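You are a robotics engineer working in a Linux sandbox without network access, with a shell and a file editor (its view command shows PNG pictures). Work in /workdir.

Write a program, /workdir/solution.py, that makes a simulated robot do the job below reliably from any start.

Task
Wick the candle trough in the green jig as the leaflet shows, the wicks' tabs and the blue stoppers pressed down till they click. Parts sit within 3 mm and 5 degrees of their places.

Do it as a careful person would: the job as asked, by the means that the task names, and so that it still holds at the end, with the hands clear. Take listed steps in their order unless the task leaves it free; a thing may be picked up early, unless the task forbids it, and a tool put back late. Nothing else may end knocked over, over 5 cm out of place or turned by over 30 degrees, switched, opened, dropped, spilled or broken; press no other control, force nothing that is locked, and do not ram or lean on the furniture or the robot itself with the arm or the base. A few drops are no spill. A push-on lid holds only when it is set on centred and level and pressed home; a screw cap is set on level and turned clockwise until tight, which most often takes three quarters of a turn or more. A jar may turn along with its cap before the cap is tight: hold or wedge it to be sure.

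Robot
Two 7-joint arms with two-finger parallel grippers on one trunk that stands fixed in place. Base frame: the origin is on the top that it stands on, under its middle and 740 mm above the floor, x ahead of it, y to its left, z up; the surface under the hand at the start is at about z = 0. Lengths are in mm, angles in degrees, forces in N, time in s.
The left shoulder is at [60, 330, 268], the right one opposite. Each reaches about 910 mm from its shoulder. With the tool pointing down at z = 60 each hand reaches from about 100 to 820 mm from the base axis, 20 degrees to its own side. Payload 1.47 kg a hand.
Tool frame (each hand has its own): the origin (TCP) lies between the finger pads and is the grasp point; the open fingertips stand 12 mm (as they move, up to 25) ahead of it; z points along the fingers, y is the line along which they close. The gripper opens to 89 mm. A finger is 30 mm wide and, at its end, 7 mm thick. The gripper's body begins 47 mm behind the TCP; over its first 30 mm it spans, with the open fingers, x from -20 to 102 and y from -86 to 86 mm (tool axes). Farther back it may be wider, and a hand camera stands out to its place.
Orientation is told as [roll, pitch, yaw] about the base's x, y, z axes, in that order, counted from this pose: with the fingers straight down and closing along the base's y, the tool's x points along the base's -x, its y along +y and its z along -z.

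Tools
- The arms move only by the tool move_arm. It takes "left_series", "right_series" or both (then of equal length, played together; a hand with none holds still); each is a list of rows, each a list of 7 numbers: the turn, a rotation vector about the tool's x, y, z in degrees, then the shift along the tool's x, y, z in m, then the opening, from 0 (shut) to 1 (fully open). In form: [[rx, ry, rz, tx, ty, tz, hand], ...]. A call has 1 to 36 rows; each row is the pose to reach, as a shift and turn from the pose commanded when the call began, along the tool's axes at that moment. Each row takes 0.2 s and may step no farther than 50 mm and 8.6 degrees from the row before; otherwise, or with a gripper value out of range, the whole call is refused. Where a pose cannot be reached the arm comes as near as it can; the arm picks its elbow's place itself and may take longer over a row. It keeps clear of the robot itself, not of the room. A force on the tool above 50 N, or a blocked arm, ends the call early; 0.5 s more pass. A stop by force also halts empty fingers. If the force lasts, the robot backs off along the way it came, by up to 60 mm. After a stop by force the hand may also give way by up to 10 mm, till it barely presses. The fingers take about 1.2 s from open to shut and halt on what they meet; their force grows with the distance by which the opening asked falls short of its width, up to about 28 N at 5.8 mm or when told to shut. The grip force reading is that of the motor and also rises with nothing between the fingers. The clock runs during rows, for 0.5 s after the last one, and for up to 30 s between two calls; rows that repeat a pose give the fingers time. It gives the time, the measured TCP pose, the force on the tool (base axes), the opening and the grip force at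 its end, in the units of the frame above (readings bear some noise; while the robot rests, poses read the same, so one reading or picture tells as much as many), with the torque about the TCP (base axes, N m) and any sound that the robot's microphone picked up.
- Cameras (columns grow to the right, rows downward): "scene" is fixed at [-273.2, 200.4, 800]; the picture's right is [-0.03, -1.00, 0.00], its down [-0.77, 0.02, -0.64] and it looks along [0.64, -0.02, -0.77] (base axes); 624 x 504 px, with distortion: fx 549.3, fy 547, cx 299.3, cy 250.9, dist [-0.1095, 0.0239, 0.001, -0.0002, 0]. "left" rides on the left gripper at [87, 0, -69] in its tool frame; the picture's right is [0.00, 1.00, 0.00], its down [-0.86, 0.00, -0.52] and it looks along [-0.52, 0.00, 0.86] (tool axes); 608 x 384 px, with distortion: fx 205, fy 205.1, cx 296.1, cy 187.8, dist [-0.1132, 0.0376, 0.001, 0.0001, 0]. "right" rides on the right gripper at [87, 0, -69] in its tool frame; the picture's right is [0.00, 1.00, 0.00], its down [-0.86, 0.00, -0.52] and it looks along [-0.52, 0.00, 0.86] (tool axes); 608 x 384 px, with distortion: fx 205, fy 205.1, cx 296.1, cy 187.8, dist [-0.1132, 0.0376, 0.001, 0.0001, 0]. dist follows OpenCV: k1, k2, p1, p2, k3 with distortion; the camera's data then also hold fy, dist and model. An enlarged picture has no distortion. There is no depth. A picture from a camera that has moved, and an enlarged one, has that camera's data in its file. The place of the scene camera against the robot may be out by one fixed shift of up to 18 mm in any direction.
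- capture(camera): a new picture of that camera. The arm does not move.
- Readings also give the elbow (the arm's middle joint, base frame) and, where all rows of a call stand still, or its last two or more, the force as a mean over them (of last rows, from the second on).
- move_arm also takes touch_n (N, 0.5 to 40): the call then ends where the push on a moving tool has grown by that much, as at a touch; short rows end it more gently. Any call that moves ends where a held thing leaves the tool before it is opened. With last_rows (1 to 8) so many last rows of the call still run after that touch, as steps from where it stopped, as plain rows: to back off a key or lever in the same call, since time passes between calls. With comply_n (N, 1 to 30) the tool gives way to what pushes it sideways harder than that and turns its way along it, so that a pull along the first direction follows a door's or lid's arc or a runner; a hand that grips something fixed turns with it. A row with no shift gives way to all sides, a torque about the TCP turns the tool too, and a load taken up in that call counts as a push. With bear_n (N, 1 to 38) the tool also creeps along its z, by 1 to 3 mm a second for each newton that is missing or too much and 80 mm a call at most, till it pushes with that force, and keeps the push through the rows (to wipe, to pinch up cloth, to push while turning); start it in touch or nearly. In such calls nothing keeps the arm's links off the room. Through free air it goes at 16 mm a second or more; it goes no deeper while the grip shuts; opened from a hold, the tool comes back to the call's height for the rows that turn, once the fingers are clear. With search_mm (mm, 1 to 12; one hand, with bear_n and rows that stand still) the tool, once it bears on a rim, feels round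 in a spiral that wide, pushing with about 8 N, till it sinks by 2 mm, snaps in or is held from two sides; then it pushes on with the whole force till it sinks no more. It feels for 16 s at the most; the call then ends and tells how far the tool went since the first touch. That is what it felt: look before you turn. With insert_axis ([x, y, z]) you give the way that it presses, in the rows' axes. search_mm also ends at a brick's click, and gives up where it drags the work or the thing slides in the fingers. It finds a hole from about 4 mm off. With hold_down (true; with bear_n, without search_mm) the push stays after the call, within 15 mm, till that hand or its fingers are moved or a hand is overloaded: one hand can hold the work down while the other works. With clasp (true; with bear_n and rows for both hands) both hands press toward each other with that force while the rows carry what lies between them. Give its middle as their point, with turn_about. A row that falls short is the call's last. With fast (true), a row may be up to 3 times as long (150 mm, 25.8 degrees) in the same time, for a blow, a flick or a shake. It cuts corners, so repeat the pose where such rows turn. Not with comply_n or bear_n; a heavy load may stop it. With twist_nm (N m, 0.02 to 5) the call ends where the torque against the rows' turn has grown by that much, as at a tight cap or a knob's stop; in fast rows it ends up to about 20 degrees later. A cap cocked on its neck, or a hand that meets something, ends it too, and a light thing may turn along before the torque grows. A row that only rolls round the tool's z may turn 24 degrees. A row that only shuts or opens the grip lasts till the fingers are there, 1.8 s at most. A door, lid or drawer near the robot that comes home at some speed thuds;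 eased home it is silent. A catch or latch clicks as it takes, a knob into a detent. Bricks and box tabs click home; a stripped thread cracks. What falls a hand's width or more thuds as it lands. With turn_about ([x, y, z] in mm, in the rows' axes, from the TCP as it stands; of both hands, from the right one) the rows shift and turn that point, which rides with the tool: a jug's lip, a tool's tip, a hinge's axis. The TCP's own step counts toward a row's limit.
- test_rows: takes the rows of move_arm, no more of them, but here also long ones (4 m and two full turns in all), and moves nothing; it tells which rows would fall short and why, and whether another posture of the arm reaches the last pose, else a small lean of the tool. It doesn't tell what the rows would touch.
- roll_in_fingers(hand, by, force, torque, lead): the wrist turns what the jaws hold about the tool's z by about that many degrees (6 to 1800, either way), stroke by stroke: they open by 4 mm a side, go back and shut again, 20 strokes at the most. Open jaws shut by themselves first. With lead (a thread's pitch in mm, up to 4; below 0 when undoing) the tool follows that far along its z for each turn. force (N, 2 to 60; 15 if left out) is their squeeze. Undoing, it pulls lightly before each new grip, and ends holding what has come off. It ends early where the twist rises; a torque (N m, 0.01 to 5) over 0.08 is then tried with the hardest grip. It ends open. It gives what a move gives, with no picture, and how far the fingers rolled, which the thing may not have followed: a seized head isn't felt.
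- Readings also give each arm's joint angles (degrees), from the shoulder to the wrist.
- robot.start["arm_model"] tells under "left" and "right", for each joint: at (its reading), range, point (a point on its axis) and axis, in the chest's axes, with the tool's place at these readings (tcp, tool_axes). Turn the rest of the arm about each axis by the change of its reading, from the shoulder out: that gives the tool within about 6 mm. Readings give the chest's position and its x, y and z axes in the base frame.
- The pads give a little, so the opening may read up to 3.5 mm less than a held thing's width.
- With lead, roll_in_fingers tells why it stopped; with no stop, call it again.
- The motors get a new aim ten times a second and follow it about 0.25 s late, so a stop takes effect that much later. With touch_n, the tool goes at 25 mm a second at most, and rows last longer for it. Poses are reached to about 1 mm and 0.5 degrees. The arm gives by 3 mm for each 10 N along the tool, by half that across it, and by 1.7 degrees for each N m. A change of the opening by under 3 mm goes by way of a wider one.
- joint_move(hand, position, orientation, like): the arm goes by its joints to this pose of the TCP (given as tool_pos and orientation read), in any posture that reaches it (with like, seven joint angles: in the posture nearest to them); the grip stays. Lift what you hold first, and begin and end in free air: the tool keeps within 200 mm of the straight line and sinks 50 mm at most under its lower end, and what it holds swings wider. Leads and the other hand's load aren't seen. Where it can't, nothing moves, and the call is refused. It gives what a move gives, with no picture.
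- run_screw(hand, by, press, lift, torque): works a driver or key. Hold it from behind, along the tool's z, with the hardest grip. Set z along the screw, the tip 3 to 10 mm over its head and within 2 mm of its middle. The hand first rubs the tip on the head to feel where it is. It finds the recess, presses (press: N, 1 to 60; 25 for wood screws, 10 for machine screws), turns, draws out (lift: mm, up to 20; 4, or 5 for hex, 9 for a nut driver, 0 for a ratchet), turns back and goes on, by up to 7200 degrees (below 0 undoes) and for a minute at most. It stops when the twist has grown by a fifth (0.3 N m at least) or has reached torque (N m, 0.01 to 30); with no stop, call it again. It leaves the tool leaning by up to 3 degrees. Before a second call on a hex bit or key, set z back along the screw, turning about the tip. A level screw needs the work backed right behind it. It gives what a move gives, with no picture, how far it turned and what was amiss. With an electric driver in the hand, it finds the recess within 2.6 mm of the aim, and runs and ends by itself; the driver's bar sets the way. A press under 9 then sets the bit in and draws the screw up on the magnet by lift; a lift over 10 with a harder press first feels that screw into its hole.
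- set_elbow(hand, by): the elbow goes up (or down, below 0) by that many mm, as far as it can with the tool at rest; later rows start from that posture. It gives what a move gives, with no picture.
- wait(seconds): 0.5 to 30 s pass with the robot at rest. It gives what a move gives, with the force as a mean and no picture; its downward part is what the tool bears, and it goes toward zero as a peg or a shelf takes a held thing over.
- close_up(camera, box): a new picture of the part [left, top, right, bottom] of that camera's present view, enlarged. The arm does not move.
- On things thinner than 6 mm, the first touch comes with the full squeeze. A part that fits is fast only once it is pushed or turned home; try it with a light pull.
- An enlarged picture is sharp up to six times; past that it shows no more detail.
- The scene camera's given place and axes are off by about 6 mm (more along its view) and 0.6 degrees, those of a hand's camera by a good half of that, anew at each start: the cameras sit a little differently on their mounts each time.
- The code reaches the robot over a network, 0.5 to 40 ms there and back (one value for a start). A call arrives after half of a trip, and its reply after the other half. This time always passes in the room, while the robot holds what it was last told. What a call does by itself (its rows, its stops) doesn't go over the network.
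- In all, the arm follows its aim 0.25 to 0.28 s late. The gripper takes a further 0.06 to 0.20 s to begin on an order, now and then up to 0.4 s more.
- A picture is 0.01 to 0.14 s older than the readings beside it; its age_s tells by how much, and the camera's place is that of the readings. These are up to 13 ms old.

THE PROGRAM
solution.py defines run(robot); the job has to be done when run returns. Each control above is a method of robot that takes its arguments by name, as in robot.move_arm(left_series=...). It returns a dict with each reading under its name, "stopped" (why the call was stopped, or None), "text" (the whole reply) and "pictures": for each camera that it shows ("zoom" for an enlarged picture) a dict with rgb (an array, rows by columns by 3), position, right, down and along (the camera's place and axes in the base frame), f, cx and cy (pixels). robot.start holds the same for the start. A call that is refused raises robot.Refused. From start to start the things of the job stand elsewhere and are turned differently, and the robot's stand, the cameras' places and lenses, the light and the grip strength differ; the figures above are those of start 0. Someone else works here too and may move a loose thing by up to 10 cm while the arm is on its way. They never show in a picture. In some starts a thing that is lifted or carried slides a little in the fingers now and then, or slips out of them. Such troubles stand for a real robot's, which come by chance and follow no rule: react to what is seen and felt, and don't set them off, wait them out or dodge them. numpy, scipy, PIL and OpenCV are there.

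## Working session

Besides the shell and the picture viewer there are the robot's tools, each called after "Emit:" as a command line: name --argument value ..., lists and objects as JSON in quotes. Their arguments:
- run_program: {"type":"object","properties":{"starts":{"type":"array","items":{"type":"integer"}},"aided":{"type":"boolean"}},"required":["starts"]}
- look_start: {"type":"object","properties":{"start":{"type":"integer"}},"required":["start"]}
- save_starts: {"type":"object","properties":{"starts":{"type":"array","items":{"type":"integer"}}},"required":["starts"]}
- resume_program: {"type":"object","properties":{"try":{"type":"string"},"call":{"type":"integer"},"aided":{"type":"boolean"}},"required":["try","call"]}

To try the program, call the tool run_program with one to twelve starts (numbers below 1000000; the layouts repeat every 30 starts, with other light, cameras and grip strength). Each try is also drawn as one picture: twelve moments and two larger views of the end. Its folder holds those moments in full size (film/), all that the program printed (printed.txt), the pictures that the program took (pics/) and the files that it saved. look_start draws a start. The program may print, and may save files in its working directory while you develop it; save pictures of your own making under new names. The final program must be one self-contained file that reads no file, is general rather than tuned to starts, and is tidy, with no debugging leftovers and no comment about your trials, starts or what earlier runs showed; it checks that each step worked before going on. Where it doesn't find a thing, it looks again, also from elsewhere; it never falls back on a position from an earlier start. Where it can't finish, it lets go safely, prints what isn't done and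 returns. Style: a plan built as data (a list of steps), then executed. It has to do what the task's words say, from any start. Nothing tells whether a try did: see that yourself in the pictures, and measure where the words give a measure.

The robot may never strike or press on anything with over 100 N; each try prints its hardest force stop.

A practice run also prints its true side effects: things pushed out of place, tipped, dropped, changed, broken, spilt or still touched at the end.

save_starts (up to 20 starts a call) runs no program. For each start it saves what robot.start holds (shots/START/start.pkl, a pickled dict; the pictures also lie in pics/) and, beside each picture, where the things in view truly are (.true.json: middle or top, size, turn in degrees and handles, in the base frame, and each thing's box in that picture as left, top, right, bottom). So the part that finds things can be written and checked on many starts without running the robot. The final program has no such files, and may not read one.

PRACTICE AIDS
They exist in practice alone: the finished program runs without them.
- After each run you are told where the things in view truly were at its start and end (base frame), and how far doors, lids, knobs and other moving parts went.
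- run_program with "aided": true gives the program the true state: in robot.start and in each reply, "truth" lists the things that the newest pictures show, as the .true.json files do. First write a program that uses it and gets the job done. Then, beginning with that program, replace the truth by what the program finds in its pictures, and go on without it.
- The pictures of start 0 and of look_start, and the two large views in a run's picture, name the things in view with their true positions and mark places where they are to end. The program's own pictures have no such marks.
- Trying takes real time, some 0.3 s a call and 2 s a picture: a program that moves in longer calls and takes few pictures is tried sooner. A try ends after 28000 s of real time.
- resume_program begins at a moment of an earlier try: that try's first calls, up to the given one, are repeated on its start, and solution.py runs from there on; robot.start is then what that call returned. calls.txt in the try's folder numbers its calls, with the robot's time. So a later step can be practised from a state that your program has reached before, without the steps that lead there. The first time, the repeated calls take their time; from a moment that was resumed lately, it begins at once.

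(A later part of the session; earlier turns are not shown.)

```bash
cd /workdir && cat dev/debug.py dev/inject.py dev/full.py dev/ed.py dev/lg.sh dev/resume.py; ls dev runs | head -120
```

```text
# ======== development wrapper (not part of the solution)
import time as _time, pickle as _pickle, traceback as _tb, builtins as _b
np.set_printoptions(suppress=True, precision=2, linewidth=200)
_log = open('log.txt', 'w'); _T0 = _time.time(); _N = [0, 0]; _TRUTH = [[]]
def _say(*a):
    _b.print('%4.0f' % (_time.time() - _T0), *a, file=_log, flush=True)
def print(*a):
    _b.print(*a); _say('##', *a)
def _show(T): return '%s y%.1f l%.1f' % (T[:3, 3], yaw_of(T), lean_of(T))
def _draw(view, shape, place, hiding=()):
    im = np.ascontiguousarray(np.clip(view.rgb, 0, 255).astype('u1')[:, :, ::-1])
    pts, nrm, found, st = find_edges(view, place, shape, view.sight(hiding), 0.6, False)
    if len(pts):
        px = view.project(moved(place, pts))[0]; e = abs(((px - found) * nrm).sum(1))
        for a, s, x in zip(px, st, e): cv2.circle(im, tuple((a * 16).astype(int).tolist()), 10, (0, 255, 0) if s > .2 and x < 1.5 else (0, 0, 255), -1, 16, 4)
    return im
_fit = fit
def fit(shape, guess, views, play=FLAT, reach=12.0, hiding=(), pivot=None, calibrate=False):
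    place, match = _fit(shape, guess, views, play, reach, hiding, pivot, calibrate)
    name = ([k for k, v in SHAPES.items() if v is shape or v[0] is shape[0] or v[-1] is shape[0]] or ['other'])[0]
    _N[1] += 1
    _pickle.dump(dict(name=name, shape=shape, guess=guess, views=[v.number for v in views], play=play, reach=reach, hiding=hiding, pivot=pivot, place=place, fix=[v.eye.fix for v in views]), open('f%03d.pkl' % _N[1], 'wb'))
    for k, v in enumerate(views[:6]): cv2.imwrite('f%03d_%d.jpg' % (_N[1], k), _draw(v, shape, place, hiding), [1, 88])
    ref = inv(pivot) if pivot is not None else np.eye(4)
    _say('  fit%03d' % _N[1], name, 'q%.2f' % match, _show(ref @ place), 'd', (ref @ place - ref @ guess)[:3, 3], ('CAL %s %s' % (views[0].eye.fix[:3, 3], turn_of(views[0].eye.fix)) if calibrate else ''))
    if play is SLIDING: _say('## slid?', name, (ref @ place - ref @ guess)[:3, 3], 'q%.2f' % match)
    return place, match
_vinit = View.__init__
def _view_init(self, picture, eye, mount, robot_parts=()):
    _vinit(self, picture, eye, mount, robot_parts)
    _N[0] += 1; self.number = _N[0]
    _pickle.dump((dict(picture, mount=mount, rgb=cv2.imencode('.png', picture['rgb'])[1]), eye.cast, eye.fix, [np.asarray(p, 'f4') for p in robot_parts]), open('v%03d.pkl' % _N[0], 'wb'))
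View.__init__ = _view_init
class _Spy:
    def __init__(s, robot): s._r = robot; s.start = robot.start; s.Refused = robot.Refused; s.n = 0
    def __getattr__(s, name):
        def call(**kw):
            s.n += 1
            try: r = getattr(s._r, name)(**kw)
            except s.Refused as e:
                _say(s.n, name, 'REFUSED', e); raise
            if 'truth' in r: _TRUTH[0] = r['truth']
            if 'pop' in r['text']: _say('## POP at call', s.n)
            if name in ('move_arm', 'joint_move'):
                h = kw.get('hand') or ('left' if 'left_series' in kw else 'right')
                extra = [l for l in r['text'].split('\n') if not l.startswith(('left_', 'right_', 'chest', 'time_s', 'left joints', 'right joints', 'stopped'))]
                _say(s.n, name[:5], h[0], 't%.0f' % r['time_s'], r[h + '_tool_pos'], np.round(r[h + '_orientation']).astype(int), 'F', r[h + '_force'], 'w', r[h + '_gripper_width'],
                     ('q %s dq %.0f' % (np.round(r[h + '_joint angles']).astype(int), abs(np.array(kw['like']) - r[h + '_joint angles']).max()) if 'like' in kw else 'n%d' % len(kw[h + '_series'])),
                     'touch %s' % kw['touch_n'] if 'touch_n' in kw else '', 'STOP ' + r['stopped'][:40] if r['stopped'] else '', ' '.join(extra)[:150])
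            elif name == 'test_rows' and 'fall short' in ' '.join(r): _say(s.n, name, r['text'][:300])
            return r
        return call
def _mark(cell, step):
    things = [dict(vars(t), holder=cell.things.index(t.holder) if t.holder else None, kind=None, shape=None) for t in cell.things]
    hands = [dict(aim=h.aim, opening=h.opening, load=cell.things.index(h.load) if h.load else None, eye=vars(h.eye)) for h in cell.hands]
    snap = dict(things=things, hands=hands, walls=cell.walls, bench=cell.bench, half=cell.half, bare=cell.bare, sounds=cell.sounds, step=PLAN.index(step),
                active=cell.hands.index(cell.active) if cell.active else None, truth=_TRUTH[0],
                start=cell.robot.start)
    _pickle.dump(snap, open('s%03d.pkl' % cell.robot.n, 'wb'))
def _restore(robot, snap):
    now, robot.start = robot.start, snap['start']; cell = Cell(robot)
    cell.walls, cell.bench, cell.half, cell.sounds = snap['walls'], snap['bench'], snap['half'], snap['sounds']
    cell.bare = snap['bare'] if 'bare' in snap else cell.bench_top(30)
    cell.things = [Thing(t['name'], t['place']) for t in snap['things']]
    for t, d in zip(cell.things, snap['things']):
        vars(t).update({k: v for k, v in d.items() if k not in ('kind', 'shape')}, holder=None if d['holder'] is None else cell.things[d['holder']])
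    for h, d in zip(cell.hands, snap['hands']):
        h.aim, h.opening, h.load = d['aim'], d['opening'], None if d['load'] is None else cell.things[d['load']]; vars(h.eye).update(d['eye']); h.note(now)
    cell.active = cell.hands[snap['active'] or 0]
    return cell
_look_round = look_round
def look_round(cell, middle, span):
    views = _look_round(cell, middle, span); seen = {}
    _pickle.dump(dict(views=[v.number for v in views], middle=middle, span=span, truth=_TRUTH[0], bench=cell.bench, half=cell.half, things=[(t.name, t.place, t.state) for t in cell.things]), open('h%03d.pkl' % cell.robot.n, 'wb'))
    _say('## look_round h%03d' % cell.robot.n, middle, span, len(views))
    return views
_RESUME = None
_run = run
def run(robot):
    spy = _Spy(robot)
    try:
        if _RESUME:
            import base64, zlib
            spy.n, snap = _RESUME[0], _pickle.loads(zlib.decompress(base64.b64decode(_RESUME[1])))
            _go_on(_restore(spy, snap), snap['step'])
        else: _run(spy)
    except Exception:
        print(_tb.format_exc()[-500:])
    print('real time %.0f' % (_time.time() - _T0))
def _go_on(cell, k):
    for step in PLAN[k:]: carry_out(cell, step)
_find_stray = find_stray
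def find_stray(cell, thing, views, middle, span):
    found = _find_stray(cell, thing, views, middle, span)
    c = moved(thing.place, (0, 0, 45 if thing.name == 'wick' else 4))
    T = [t for t in _TRUTH[0] if t['name'] == ('trough wick' if thing.name == 'wick' else 'wick stopper')]
    _say('## stray', thing.name, found, thing.state, c, 'lean %.0f' % lean_of(thing.place), 'truth', min([t['centre'] for t in T], key=lambda p: norm(p - c), default=None))
    return found
_pick = pick; _DROP = {}
def pick(cell, hand, thing, hold):
    _pick(cell, hand, thing, hold)
    if not _DROP:
        _DROP['r'] = r = np.random.default_rng(int(abs(cell.hands[0].chain.home).sum() * 10) + SEED)
        _DROP.update(wick=r.integers(3), stopper=r.integers(3))
    r = _DROP['r']
    if thing.name in _DROP:
        _DROP[thing.name] -= 1
        if _DROP[thing.name] == -1:
            p = hand.aim[:3, 3]
            hand.glide(flat(*r.uniform(-7, 7, 2), -r.uniform(10, 45)) @ pose(p, r.uniform(-6, 6, 3)) @ pose(-p) @ hand.aim)
            hand.load, thing.state, thing.place = None, 'lost', hand.tool @ thing.in_hand
            hand.grip(thing.kind.opening)
            raise Slipped('DROPPED ' + thing.name)
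import sys,time,pickle,glob,os
sys.path.insert(0,'/workdir/dev')
import data as _data
exec(''.join(open(f).read() for f in sorted(glob.glob('/workdir/parts/p*.py'))))
np.set_printoptions(suppress=True,precision=2,linewidth=190)
def show(T): return '%s yaw %.2f lean %.2f'%(T[:3,3],yaw_of(T),lean_of(T))
class Fake:
    Refused=KeyError
    def __init__(s,start): s.start=start
_C=pickle.load(open('/workdir/dev/coarse.pkl','rb'))
def mkcell(s):
    st,pics,T=_data.survey(s); B,half,out=_C[s]; get=lambda n:[o[2] for o in out if o[0]==n][0]
    cell=Cell(Fake(st)); cell.bench,cell.half=B,half
    def tr(n,z=0):
        c=[flat(*t['centre'][:2],z,t['yaw']) for t in T if t['name']==n]
        if c: return c[0]
        if n.endswith('holder'):
            P=np.array([t['centre'][:2] for t in T if t['name']==('trough wick' if n[0]=='w' else 'wick stopper')]); return min([o[2] for o in out if o[0]=='holder'],key=lambda H:norm(H[:2,3]-P.mean(0)))
        return raised(get(n.split()[-1]),z)
    L=tr('leaflet'); L0=get('leaflet')
    if L[:3,1]@L0[:3,1]<0: L=L@flat(yaw=180)
    cell.things=[Thing('leaflet',L),Thing('jig',get('jig')),Thing('trough',tr('candle trough')),Thing('bar',tr('centring bar',12))]
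    for name,h in(('wick',6),('stopper',14)):
        H=Thing(name+' holder',tr(name+' holder')); cell.things+=[H]+[Thing(name,H.place@flat(x,0,h),H) for x in SLOTS]
    fw=L[:3,1]; ax=np.argmax(abs(fw@B[:3,:2])); sg=np.sign(fw@B[:3,ax]); n=B[:3,ax]*sg; l=np.cross(UP,n)
    for d,h in((n,half[ax]),(l,half[1-ax])): cell.walls.append(solid(flat(*(B[:3,3]+d*(h+500))[:2],yaw=np.degrees(np.arctan2(d[1],d[0]))),(500,3000,3000)))
    return cell
def cam_of(p):
    M=np.eye(4); M[:3]=np.column_stack([p[k] for k in('right','down','along','position')]); return M
def getview(R,n,fix=None):
    pic,cast,f,parts=pickle.load(open('%s/v%03d.pkl'%(R,n),'rb')); e=Eye(); e.cast=cast; e.fix=f if fix is None else fix
    return View(dict(pic,rgb=cv2.imdecode(pic['rgb'],1)),e,pic['mount'] if 'mount' in pic else cam_of(pic),parts)
def getfit(R,n):
    d=pickle.load(open('%s/f%03d.pkl'%(R,n),'rb')); d['V']=[getview(R,k,f) for k,f in zip(d['views'],d['fix'])]; return d
def tile(ims,cols,name='a'):
    h=max(i.shape[0] for i in ims); w=max(i.shape[1] for i in ims)
    ims=[np.pad(i,((0,h-i.shape[0]),(0,w-i.shape[1]),(0,0))) for i in ims]; ims+=[ims[0]*0]*(-len(ims)%cols)
    cv2.imwrite('/workdir/v/%s.png'%name,np.vstack([np.hstack(ims[i:i+cols]) for i in range(0,len(ims),cols)]))
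def survey_views(s):
    st,pics,T=_data.survey(s); cell=Cell(Fake(st)); V=[]
    for tag in('up','pitch'):
        P={p['cam']:p for p in pics if p['tag']==tag}
        for h in cell.hands:
            h.tool=cam_of(P[h.side])@inv(h.mount); h.joints=h.chain.solve(h.tool[None],h.joints[None],30)[0][0]
        V+=[View(P[h.side],h.eye,cam_of(P[h.side]),h.robot_parts()) for h in cell.hands]
    for h in cell.hands: h.eye.tune(np.vstack([v.rgb for v in V if v.eye is h.eye]))
    for v in V: v.classify()
    return cell,V,T
def draw(view, shape, place, hiding=()):
    im = np.ascontiguousarray(np.clip(view.rgb, 0, 255).astype('u1')[:, :, ::-1])
    pts, nrm, found, st = find_edges(view, place, shape, view.sight(hiding), 0.6, False)
    if len(pts):
        px = view.project(moved(place, pts))[0]; e = abs(((px - found) * nrm).sum(1))
        for a, s, x in zip(px, st, e): cv2.circle(im, tuple((a * 16).astype(int).tolist()), 10, (0, 255, 0) if s > .2 and x < 1.5 else (0, 0, 255), -1, 16, 4)
    return im
def refit(R,n,**kw):
    d=getfit(R,n); shape=kw.pop('shape',SHAPES[d['name']] if len(d['shape'])==len(SHAPES.get(d['name'],[])) else d['shape'])
    a=dict(play=d['play'],reach=d['reach'],hiding=d['hiding'],pivot=d['pivot']); a.update(kw); t0=time.time()
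    P,q=fit(shape,d['guess'],d['V'],**a); ref=inv(d['pivot']) if d['pivot'] is not None else np.eye(4)
    print(n,d['name'],'q%.2f'%q,show(ref@P),'d',(ref@P-ref@d['guess'])[:3,3],'%.1fs'%(time.time()-t0))
    return draw(d['V'][0],shape,P,a['hiding'])
def crop(view,shape,place,centre,half=60,k=4,hiding=()):
    im=np.ascontiguousarray(np.clip(view.rgb*1.3,0,255).astype('u1')[:,:,::-1]); p=view.project(np.array([centre],float))[0][0]
    c=cv2.resize(cv2.getRectSubPix(im,(2*half+1,2*half+1),tuple(map(float,p))),None,fx=k,fy=k,interpolation=cv2.INTER_CUBIC)
    pts,nrm,found,st=find_edges(view,place,shape,view.sight(hiding),0.6,False)
    if len(pts):
        for a in view.project(moved(place,pts))[0]: cv2.circle(c,tuple((((a-p+half+.5)*k-.5)*16).astype(int).tolist()),14,(0,255,0),-1,16,4)
    return c
def _mk():
    s=open('/workdir/dev/debug.py').read(); i=s.index('def _restore'); j=s.index('_look_round = '); return s[i:j]
exec(_mk())
def lastq(R,n):
    import re
    q={}
    for l in open(R+'/log.txt'):
        m=re.match(r'\s*\d+ (\d+) joint (\w) .* q \[([^\]]*)\]',l)
        if m and int(m[1])<=n: q[m[2]]=np.array(m[3].split(),float)
    return q
def snapcell(R,n):
    snap=pickle.load(open('%s/s%03d.pkl'%(R,n),'rb')); cell=_restore(Fake(snap['start']),snap)
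    for h in cell.hands:
        q=lastq(R,n).get(h.side[0],h.joints); h.joints=h.chain.solve(h.aim[None],q[None])[0][0]; h.tool=h.aim; h.width=h.opening
    return cell,snap
def sub(f,a,b):
    f='/workdir/'+f; s=open(f).read(); assert s.count(a)==1,(f,a,s.count(a)); open(f,'w').write(s.replace(a,b))
def between(f,a,b,new):
    f='/workdir/'+f; s=open(f).read(); i=s.index(a); j=s.index(b,i) if b else len(s); open(f,'w').write(s[:i]+new+s[j:])
#!/bin/bash
# lg.sh run  : short event log
grep '##' /workdir/runs/$1/log.txt | sed 's/np.float64//g; s/\.0)//g; s/[(),]//g; s/## //; s/ \+/ /g; s/; trying again//' | grep -vE "check (wick|stopper|bar)|^ ?[0-9]+ slid|STEP [a-z]+ loose" | cut -c1-150 | uniq -f1
import sys,pickle,zlib,base64,os,numpy as np
R,n=sys.argv[1],int(sys.argv[2]); snap=pickle.load(open('/workdir/runs/%s/s%03d.pkl'%(R,n),'rb'))
st=snap['start']; st['pictures']={k:dict(v,rgb=v['rgb']*0+100) for k,v in st['pictures'].items()}; st.pop('truth',None)
extra=open(sys.argv[3]).read() if len(sys.argv)>3 else ''
open('/tmp/res.py','w').write('_RESUME=(%d,%r)\n'%(n,base64.b64encode(zlib.compress(pickle.dumps(snap))).decode())+extra)
os.system('/workdir/build.sh /tmp/res.py')
dev:
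base.py
cam.py
coarse.pkl
conv.py
data.py
debug.py
drop.py
e1.py
e2.py
e3.py
e4.py
e5.py
e6.py
e7.py
ed.py
full.py
inject.py
kin.py
lg.sh
lib.py
m1.py
m2.py
m3.py
mini.py
ov.py
perview.py
rect.py
resume.py
t_cost.py
t_fit.py
t_kin.py
t_ov.py
t_plan.py
t_rob.py
t_search.py
top.py
woodcal.py

runs:
002_start0
003_start0
004_start0
005_start5
006_start5
007_start5
008_start3
009_start3
010_start0
011_start1
011_start11
011_start13
011_start14
011_start16
011_start17
011_start18
011_start3
011_start7
012_start5
013_start5
014_start5
015_start5
016_start5
017_start5
018_start5
019_start3
019_start5
020_start3
021_start5
022_start5
023_start5
024_start5
025_start5
026_start5
027_start5
028_start3
028_start4
028_start5
028_start6
029_start0
029_start1
029_start11
029_start12
029_start13
029_start14
029_start16
029_start17
029_start2
029_start7
029_start8
029_start9
030_start1
030_start12
030_start13
030_start15
030_start16
030_start17
030_start18
030_start19
030_start3
030_start4
030_start6
030_start9
```

View /workdir/start0/pics/000_scene.png

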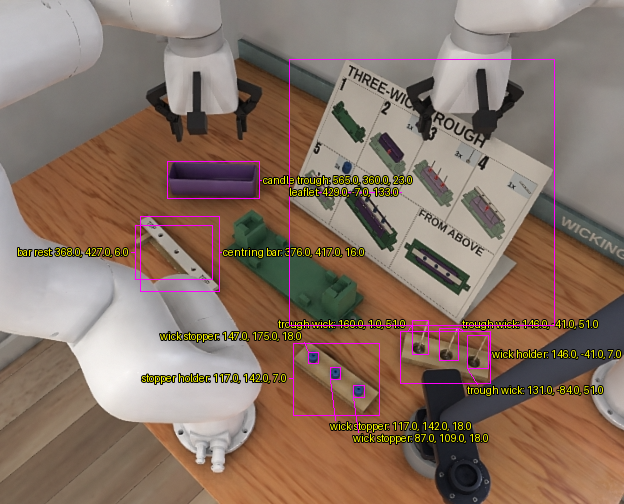

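```bash
cd /workdir && for s in 0 1 2 7 8 9 11 12 13 14 16 17; do echo "== 029 $s"; dev/lg.sh 029_start$s | grep -vE "check trough|STEP" | head -8; done
```

```text
== 029 0
 322 POP at call 262
 448 real time 448
== 029 1
 294 the left hand can't get there
 296 the left hand can't get there
 297 the left hand can't get there
 299 the left hand can't get there
 301 the left hand can't get there
 302 the left hand can't get there
 303 Traceback most recent call last:
 303 real time 303
== 029 2
 319 POP at call 240
 425 POP at call 342
 447 real time 447
== 029 7
 415 the stopper is not where it was
 430 look_round h263 [-131.74 -144.13 0. ] 110 4
 444 the stopper is not where it was
 461 look_round h289 [-130.93 -144.11 0. ] 110 4
 520 POP at call 327
 561 the stopper is not where it was
 577 look_round h367 [ -98.16 -113.42 0. ] 110 4
 588 the stopper is not where it was
== 029 8
 340 POP at call 261
 447 real time 447
== 029 9
 322 the stopper did not click
 413 Traceback most recent call last:
 413 real time 413
== 029 11
 96 the trough left the fingers
 110 look_round h061 [537.78 310.5 0. ] 110 4
 358 POP at call 261
 396 POP at call 293
 426 POP at call 323
 426 a wick's tab is out of its ring
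 444 the stopper did not click
 515 Traceback most recent call last:
== 029 12
 183 the trough does not go in
 603 Traceback most recent call last:
 603 real time 603
== 029 13
 85 the right arm's move was refused: it found no way there; nothing moved
 86 ~~~~~~~~~^^^^^^^^^^^^
 86 real time 86
== 029 14
 331 POP at call 252
 443 real time 443
== 029 16
 206 the wick left the fingers
 226 look_round h160 [138.14 -96.97 0. ] 110 4
 245 look_round h174 [138.14 -96.97 0. ] 220 4
 245 Traceback most recent call last:
 245 real time 245
== 029 17
 220 the right hand can't get there
 221 the right hand can't get there
 223 the right hand can't get there
 224 the right hand can't get there
 225 the right hand can't get there
 227 the right hand can't get there
 227 Traceback most recent call last:
 227 real time 227
```

```bash
cd /workdir && for s in 17 9 12 19 15 3 6; do echo "== 030 $s"; dev/lg.sh 030_start$s | grep -vE "check trough" | head -22 | cut -c1-130; done
```

```text
== 030 17
 106 the trough is not where it was
 125 look_round h057 [338.74 320.52 0. ] 110 4
 216 DROPPED wick
 235 look_round h133 [ 267.28 -216.69 0. ] 110 4
 258 look_round h145 [ 245.18 -170.06 10. ] 65.0 4
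 264 stray wick True fallen [ 244.47 -168.73 16.17] lean 90 truth [245.0 -169.0 15.0]
 271 STEP wick fallen 'left' -9 0 5 4 lean 90
 332 look_round h178 [300.01 -79.77 0. ] 110 4
 355 look_round h191 [280.55 -38.14 10. ] 65.0 4
 361 stray wick True fallen [280.73 -37.99 6.49] lean 95 truth [281.0 -38.0 5.0]
 365 STEP wick fallen 'left' -10 -0 1 4 lean 90
 381 the fingers met something on the way to the wick
 402 look_round h215 [286.85 -83.1 0. ] 110 4
 420 look_round h227 [280.51 -37.76 10. ] 65.0 4
 424 stray wick True fallen [280.71 -37.94 5.78] lean 95 truth [281.0 -38.0 5.0]
 431 STEP wick fallen 'left' 10 0 1 4 lean 90
 448 the fingers met something on the way to the wick
 457 the wick is not where it was
 474 look_round h257 [ 239.35 -177.93 0. ] 110 4
 497 look_round h270 [268.01 -53.13 10. ] 65.0 4
 499 stray wick True fallen [280.71 -37.78 6.13] lean 95 truth [281.0 -38.0 5.0]
 504 STEP wick fallen 'left' -10 -0 1 6 lean 90
== 030 9
 196 DROPPED wick
 216 look_round h108 [160.82 3.84 0. ] 110 4
 239 look_round h121 [150.69 57.68 10. ] 65.0 4
 245 stray wick True fallen [150.4 58.7 11.14] lean 101 truth [151.0 59.0 10.0]
 251 STEP wick fallen 'left' 10 -0 2 6 lean 90
 310 look_round h156 [360.17 59.92 0. ] 110 4
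 333 look_round h169 [382.15 100.14 10. ] 65.0 4
 338 stray wick True fallen [381.56 99.32 6.32] lean 95 truth [382.0 99.0 5.0]
 341 STEP wick fallen 'left' -6 -0 -8 5 lean 0
 404 look_round h204 [300.66 340.05 0. ] 110 4
 424 look_round h217 [298.66 339.96 10. ] 65.0 4
 428 stray wick True fallen [331.73 270.31 11.61] lean 89 truth [300.0 340.0 45.0]
 431 no hand can take the wick and seat it
 551 Stopped as the wick could not be put in. Not done: wick bar stopper stopper stopper
 552 real time 552
== 030 12
 241 the wick is not where it was
 262 look_round h140 [ 211.27 -107.01 0. ] 110 4
 332 DROPPED wick
 352 look_round h200 [266.31 -82.73 0. ] 110 4
 372 look_round h213 [265.81 -82.76 10. ] 65.0 4
 376 stray wick True loose [265.54 -83.83 59.48] lean 0 truth [266.0 -84.0 59.0]
 544 DROPPED stopper
 563 look_round h352 [ 16.98 156.08 0. ] 110 4
 579 look_round h365 [-15.31 175.48 10. ] 26.0 4
 598 stray stopper True fallen [-16.69 175.71 8.09] lean 90 truth [-16.0 176.0 7.0]
 599 no hand can take the stopper and seat it
 724 Stopped as the stopper could not be put in. Not done: stopper
 725 real time 725
== 030 19
 174 DROPPED wick
 192 look_round h095 [175.77 -27.52 0. ] 110 4
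 215 look_round h108 [164.36 26.16 10. ] 65.0 4
 219 stray wick True fallen [165.06 22.74 11.62] lean 102 truth [165.0 23.0 10.0]
 223 STEP wick fallen 'right' -8 -0 -6 7 lean 0
 315 look_round h168 [ 220.32 -160.49 0. ] 110 4
 336 look_round h180 [ 219.16 -159.68 10. ] 65.0 4
 339 stray wick True loose [ 219.41 -161.4 45.52] lean 0 truth [220.0 -161.0 45.0]
 567 DROPPED stopper
 584 look_round h359 [63.03 63.86 0. ] 110 4
 600 look_round h372 [66.61 65.36 10. ] 26.0 4
 638 stray stopper True fallen [66.3 65.28 21.98] lean 34 truth [66.0 65.0 21.0]
 644 no hand can take the stopper and seat it
 688 POP at call 394
 783 no hand can take the stopper and seat it
 827 Stopped as the stopper could not be put in. Not done: stopper
 828 real time 828
== 030 15
 188 DROPPED wick
 207 look_round h106 [268.44 -16.24 0. ] 110 4
 229 look_round h119 [247.18 -61.87 10. ] 65.0 4
 233 stray wick True fallen [247.01 -62.02 11.48] lean 102 truth [247.0 -63.0 11.0]
 236 STEP wick fallen 'left' 8 0 -5 5 lean 0
 295 look_round h155 [420.17 120.22 -0. ] 110 4
 315 look_round h168 [418.88 119.72 10. ] 65.0 4
 319 stray wick True loose [419.5 119.5 44.85] lean 0 truth [420.0 120.0 45.0]
 553 POP at call 341
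 622 DROPPED stopper
 642 look_round h408 [157.88 171.55 0. ] 110 4
 662 look_round h421 [217.78 170.54 10. ] 26.0 4
 688 stray stopper True fallen [216.79 170.4 8.31] lean 91 truth [217.0 170.0 7.0]
 689 no hand can take the stopper and seat it
 768 Stopped as the stopper could not be put in. Not done: stopper
 768 real time 768
== 030 3
 229 DROPPED wick
 252 look_round h141 [152.99 -24.88 0. ] 110 4
 276 look_round h154 [130.34 25.88 10. ] 65.0 4
 280 stray wick True fallen [130.55 26.17 11.6 ] lean 102 truth [130.0 27.0 11.0]
 283 STEP wick fallen 'right' -8 -0 -5 8 lean 0
 383 look_round h216 [ 160.07 -139.52 0. ] 110 4
 406 look_round h229 [ 156.57 -144.52 10. ] 65.0 4
 410 stray wick True loose [ 157.14 -144.21 45.38] lean 0 truth [157.0 -144.0 45.0]
 613 DROPPED stopper
 636 look_round h381 [85.76 98.32 0. ] 110 4
 653 look_round h394 [113.85 78.65 10. ] 26.0 4
 697 stray stopper True fallen [115.19 79.89 8.54] lean 90 truth [115.0 80.0 7.0]
 697 no hand can take the stopper and seat it
 743 POP at call 425
 816 no hand can take the stopper and seat it
 833 Stopped as the stopper could not be put in. Not done: stopper
 833 real time 833
== 030 6
 262 the wick left the fingers
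 284 look_round h155 [214.45 41.03 0. ] 110 4
 310 look_round h168 [212.12 40.2 10. ] 65.0 4
 314 stray wick True loose [212.94 40.13 57.07] lean 0 truth [213.0 40.0 51.0]
 337 DROPPED wick
 357 look_round h197 [212.42 37.37 0. ] 110 4
 375 look_round h209 [213.93 90.89 10. ] 65.0 4
 381 stray wick True fallen [213.45 90.45 15.4 ] lean 92 truth [214.0 91.0 15.0]
 385 STEP wick fallen 'left' -10 0 3 5 lean 90
 444 look_round h243 [460. 380.21 0. ] 110 4
 462 look_round h255 [413.04 381.66 10. ] 65.0 4
 467 stray wick True fallen [414.59 381.1 5.79] lean 95 truth [414.0 381.0 5.0]
 471 STEP wick fallen 'left' 8 -0 -6 5 lean 0
 488 the wick is not where it was
 508 look_round h284 [460.14 382.01 0. ] 110 4
 529 look_round h297 [415.36 381.51 10. ] 65.0 4
 532 stray wick True fallen [414.73 381.2 5.96] lean 95 truth [414.0 381.0 5.0]
 535 STEP wick fallen 'left' 8 -0 -6 7 lean 0
 553 the wick is not where it was
 572 look_round h327 [459.13 381.85 0. ] 110 4
 592 look_round h340 [415.78 381.35 10. ] 65.0 4
 600 stray wick True fallen [414.49 381.18 5.8 ] lean 95 truth [414.0 381.0 5.0]
```

```bash
cd /workdir && for s in 13 18 1 16 4; do echo "== $s"; awk '/STEP stopper fallen/{f=1} f&&/fit|##|heard|snap/{print} /STEP stopper loose/{f=0}' runs/030_start$s/log.txt | sed 's/np.float64//g; s/ \+/ /g' | cut -c1-140 | head -14; done
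```

```text
== 13
 756 ## STEP stopper fallen ('right', (-7.0), (0.0), (-7.0), (2.0)) lean 0
 771 fit075 stopper q0.91 [-0.66 0.06 0. ] y-140.8 l88.5 d [-0.66 0.06 0. ] 
 775 fit076 stopper q0.88 [0.15 0.03 0. ] y-141.0 l88.5 d [0.15 0.03 0. ] 
 779 fit077 stopper q0.66 [0.05 0.15 0. ] y-141.3 l88.5 d [0.05 0.15 0. ] 
 789 fit078 stopper q0.73 [-11.87 0.48 -1.76] y179.9 l0.2 d [-1. 0.47 -0.06] 
 790 fit079 stopper q0.78 [-11.08 0.45 -1.89] y179.9 l2.6 d [-0.2 0.44 -0.18] 
 790 ## slid? stopper [-0.2 0.44 -0.18] q0.78
 790 fit080 tip q0.69 [ 331.53 -209.88 107. ] y104.8 l0.0 d [ 0.82 -3.2 0. ] 
 812 ## POP at call 490
 812 490 move_ r t707 [331.0, -206.8, 104.2] [ 0 0 165] F [0.8, -0.6, 1.1] w 8.4 n2 heard: pop, snap
 824 500 move_ r t723 [330.4, -206.3, 131.8] [ 0 0 165] F [0.1, -0.6, 2.8] w 0.0 n1 heard: snap
 828 ## STEP stopper loose ('right', (0.0), (0.0), (-10.0), (3.0)) lean 0
== 18
 879 ## STEP stopper fallen ('left', (-6.0), (0.0), (-8.0), (2.0)) lean 0
 896 fit084 stopper q0.90 [0.03 0.04 0. ] y-53.9 l89.5 d [0.03 0.04 0. ] 
 900 fit085 stopper q0.79 [ 0.39 -0.41 0. ] y-54.0 l89.5 d [ 0.39 -0.41 0. ] 
 904 fit086 stopper q0.71 [-0.4 0.21 0. ] y-54.3 l89.5 d [-0.4 0.21 0. ] 
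 917 fit087 stopper q0.77 [-12.49 -0.39 -3.1 ] y-180.0 l0.5 d [-1.82 -0.45 -0.02] 
 917 fit088 stopper q0.84 [-10.91 -0.27 -2.81] y-180.0 l3.9 d [-0.24 -0.33 0.28] 
 917 ## slid? stopper [-0.24 -0.33 0.28] q0.84
 918 fit089 tip q0.80 [187.5 172.86 107. ] y89.9 l0.0 d [-0.58 -2.06 0. ] 
 926 ## POP at call 532
 926 532 move_ l t790 [186.9, 150.7, 125.9] [ -1 -38 90] F [0.7, -0.2, -0.3] w 14.0 n1 heard: pop
 940 546 move_ l t809 [187.6, 172.5, 104.1] [ 0 0 120] F [-0.9, 0.1, 2.6] w 8.2 n2 heard: snap
 953 557 move_ l t826 [188.6, 175.3, 131.6] [ 0 0 120] F [-0.1, -0.6, 2.4] w 0.0 n1 heard: snap
 957 ## STEP stopper loose ('left', (3.0), (0.0), (-10.0), (4.0)) lean 0
== 1
 611 ## STEP stopper fallen ('right', (7.0), (0.0), (7.0), (-2.0)) lean 90
 634 fit065 stopper q0.82 [0.71 0.26 0. ] y178.7 l176.9 d [0.71 0.26 0. ] 
 638 fit066 stopper q0.28 [-1.54 0.1 0. ] y177.2 l176.9 d [-1.54 0.1 0. ] 
 638 ## the stopper is not where it was; trying again
 656 ## look_round h386 [ 271.33 -398.72 0. ] 110 4
 674 ## look_round h399 [ 270.79 -399.33 10. ] 26.0 4
 677 fit067 stopper q0.99 [-0. 0.22 -5.71] y0.0 l0.8 d [-0. 0.22 0.29] 
 680 fit068 stopper q0.93 [ 0.1 0.25 -6.28] y0.0 l0.3 d [ 0.1 0.25 -0.28] 
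 683 fit069 stopper q0.56 [ 3.52 0.91 -4.63] y-3.0 l34.2 d [3.52 0.91 1.37] 
 686 fit070 stopper q0.46 [-0.02 2.74 -5.5 ] y-0.7 l25.2 d [-0.02 2.74 0.5 ] 
 689 fit071 stopper q0.99 [ 4.37 0.15 -3.66] y0.6 l48.6 d [4.37 0.15 2.34] 
 692 fit072 stopper q0.36 [ 0.14 -1.08 -5.75] y0.4 l11.9 d [ 0.14 -1.08 0.25] 
 696 fit073 stopper q0.22 [-1.12 -1.03 -3.7 ] y0.2 l11.6 d [-1.12 -1.03 2.3 ] 
 699 fit074 stopper q0.36 [-0.91 -1.52 -5.37] y-0.9 l17.8 d [-0.91 -1.52 0.63] 
== 16
1492 ## STEP stopper fallen ('right', (-10.0), (-0.0), (3.0), (1.0)) lean 90
1515 fit086 stopper q0.93 [-0.07 -0.28 0. ] y-155.5 l89.6 d [-0.07 -0.28 0. ] 
1519 fit087 stopper q0.84 [-0.07 -0.07 0. ] y-155.6 l89.6 d [-0.07 -0.07 0. ] 
1523 fit088 stopper q0.75 [-0.56 -0.19 0. ] y-155.6 l89.6 d [-0.56 -0.19 0. ] 
1559 ## look_round h620 [100.61 161.35 0. ] 110 4
1575 ## look_round h634 [ 96.12 161.03 10. ] 26.0 4
1576 fit089 stopper q0.38 [ 0.17 -0.22 -8.59] y0.3 l9.2 d [ 0.17 -0.22 -2.59] 
1577 fit090 stopper q0.39 [ 1.67 0.51 -3.25] y-0.3 l9.8 d [1.67 0.51 2.75] 
1577 fit091 stopper q0.44 [-1.11 0.01 -6.93] y-0.2 l21.7 d [-1.11 0.01 -0.93] 
1578 fit092 stopper q0.57 [ 1.9 0.04 -6.94] y-0.0 l0.8 d [ 1.9 0.04 -0.94] 
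1579 fit093 stopper q0.26 [ 0.83 2.23 -4.68] y-1.5 l18.2 d [0.83 2.23 1.32] 
1579 fit094 stopper q0.27 [ 1.74 1.49 -4.25] y-0.3 l15.2 d [1.74 1.49 1.75] 
1580 fit095 stopper q0.28 [-1.48 1.04 -6.87] y-0.1 l7.8 d [-1.48 1.04 -0.87] 
1580 fit096 stopper q0.27 [ 1.14 0.92 -6.05] y-0.0 l2.1 d [ 1.14 0.92 -0.05] 
== 4
```

```bash
cd /workdir && for s in 1 13 17 9 12 16 18 19 15 3 4 6; do awk -v s=$s '/STEP wick fallen/{if(l)print l; f=3; l=s" "} f>0&&/fit[0-9]/{l=l" "$4; f--} END{print l}' runs/030_start$s/log.txt; done | tr '\n' ';'; echo; grep -h "fit[0-9]* tip" runs/030_*/log.txt | grep -o "q[0-9.]* .* d .*" | sed 's/\[[^]]*\] y[^d]*d//' | tr -s ' ' | tr '\n' ';' | cut -c1-2500
```

```text
;13  q0.96 q0.90 q0.73;13  q0.97 q0.91 q0.93;13  q0.87 q0.92 q0.84;17  q0.95 q0.88 q0.77;17  q0.96 q0.95 q0.75;17  q0.90 q0.86 q0.36;17  q0.98 q0.94 q0.93;17  q0.90 q0.90 q0.99;17  q0.95 q0.95 q0.75;17  q0.97 q0.92 q0.94;17  q0.89 q0.91 q0.93;17  q0.90 q0.87 q0.93;17  q0.96 q0.94 q0.75;17  q0.94 q0.91 q0.91;17  q0.93 q0.90 q0.75;17  q0.92 q0.87 q0.92;17  q0.97 q0.97 q0.93;17  q0.91 q0.89 q0.83;17  q0.98 q0.91 q0.93;17  q0.91 q0.91;9  q0.96 q0.95 q0.94;9  q0.93 q0.95 q0.98;;16  q0.93 q0.92 q0.92;18  q0.97 q0.94 q0.90;18  q0.99 q0.88 q0.79;18  q0.97 q0.96 q0.91;19  q0.93 q0.96 q0.93;15  q0.95 q0.88 q0.78;3  q0.93 q0.95 q0.92;4  q0.93 q0.91 q0.82;4  q0.94 q0.96 q0.95;4  q0.94 q0.94 q0.93;6  q0.99 q0.98 q0.89;6  q0.99 q0.65 q0.29;6  q0.95 q0.61 q0.26;6  q0.98 q0.65 q0.29;6  q0.95 q0.58 q0.27;6 ;6  q0.98 q0.65 q0.25;6  q0.95 q0.59 q0.29;6 ;6  q0.99 q0.65 q0.21;
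q0.77 [-0.13 0.19 -0. ] ;q0.80 [-0.75 0.5 0. ] ;q0.96 [-0.28 0.12 0. ] ;q0.74 [-0.89 0.22 0.03] ;q0.65 [-1.31 0.52 0.25] ;q0.80 [-0.49 0.47 -0.03] ;q0.90 [ 0.14 0.13 -0. ] ;q0.96 [-0.35 0.21 -0. ] ;q0.69 [ 0.82 -3.2 0. ] ;q0.95 [ 0.44 -0.12 0. ] ;q0.85 [-0.18 -0.24 0. ] ;q0.96 [-0.27 -0.64 -0.1 ] ;q0.92 [-0.12 -0.75 0.18] ;q0.80 [ 0.22 -0.98 0.31] ;q0.93 [ 0.35 0.92 -0. ] ;q0.99 [-0.19 -0.13 -0. ] ;q0.87 [-0.82 -0.93 0. ] ;q0.80 [-0.61 -1.17 0. ] ;q0.00 [0. 0. 0.] ;q0.56 [-0.03 0.01 0.15] ;q0.94 [-1.48 0.57 0.13] ;q0.32 [0.39 0.05 0.03] ;q0.73 [-0.32 -0.11 -0. ] ;q0.80 [-0.58 -2.06 0. ] ;q0.93 [-0.34 0.36 0. ] ;q0.81 [-0.31 -0.89 -0.01] ;q0.96 [-0.48 -0.17 0.03] ;q0.77 [-0.38 -0.55 0.23] ;q0.94 [-0.52 0.87 0. ] ;q0.95 [-0.77 0.53 0. ] ;q0.96 [ 0.22 -1.23 0. ] ;q0.96 [ 0.33 -1.04 0. ] ;q0.86 [0.16 0.03 0. ] ;q0.99 [ 0.17 -0.54 0. ] ;q0.98 [ 0.57 -0.16 0. ] ;q1.00 [-0.07 -0.45 -0.39] ;q0.90 [ 0.22 -0.5 0.06] ;q0.87 [ 0.59 -0.46 0.37] ;
```

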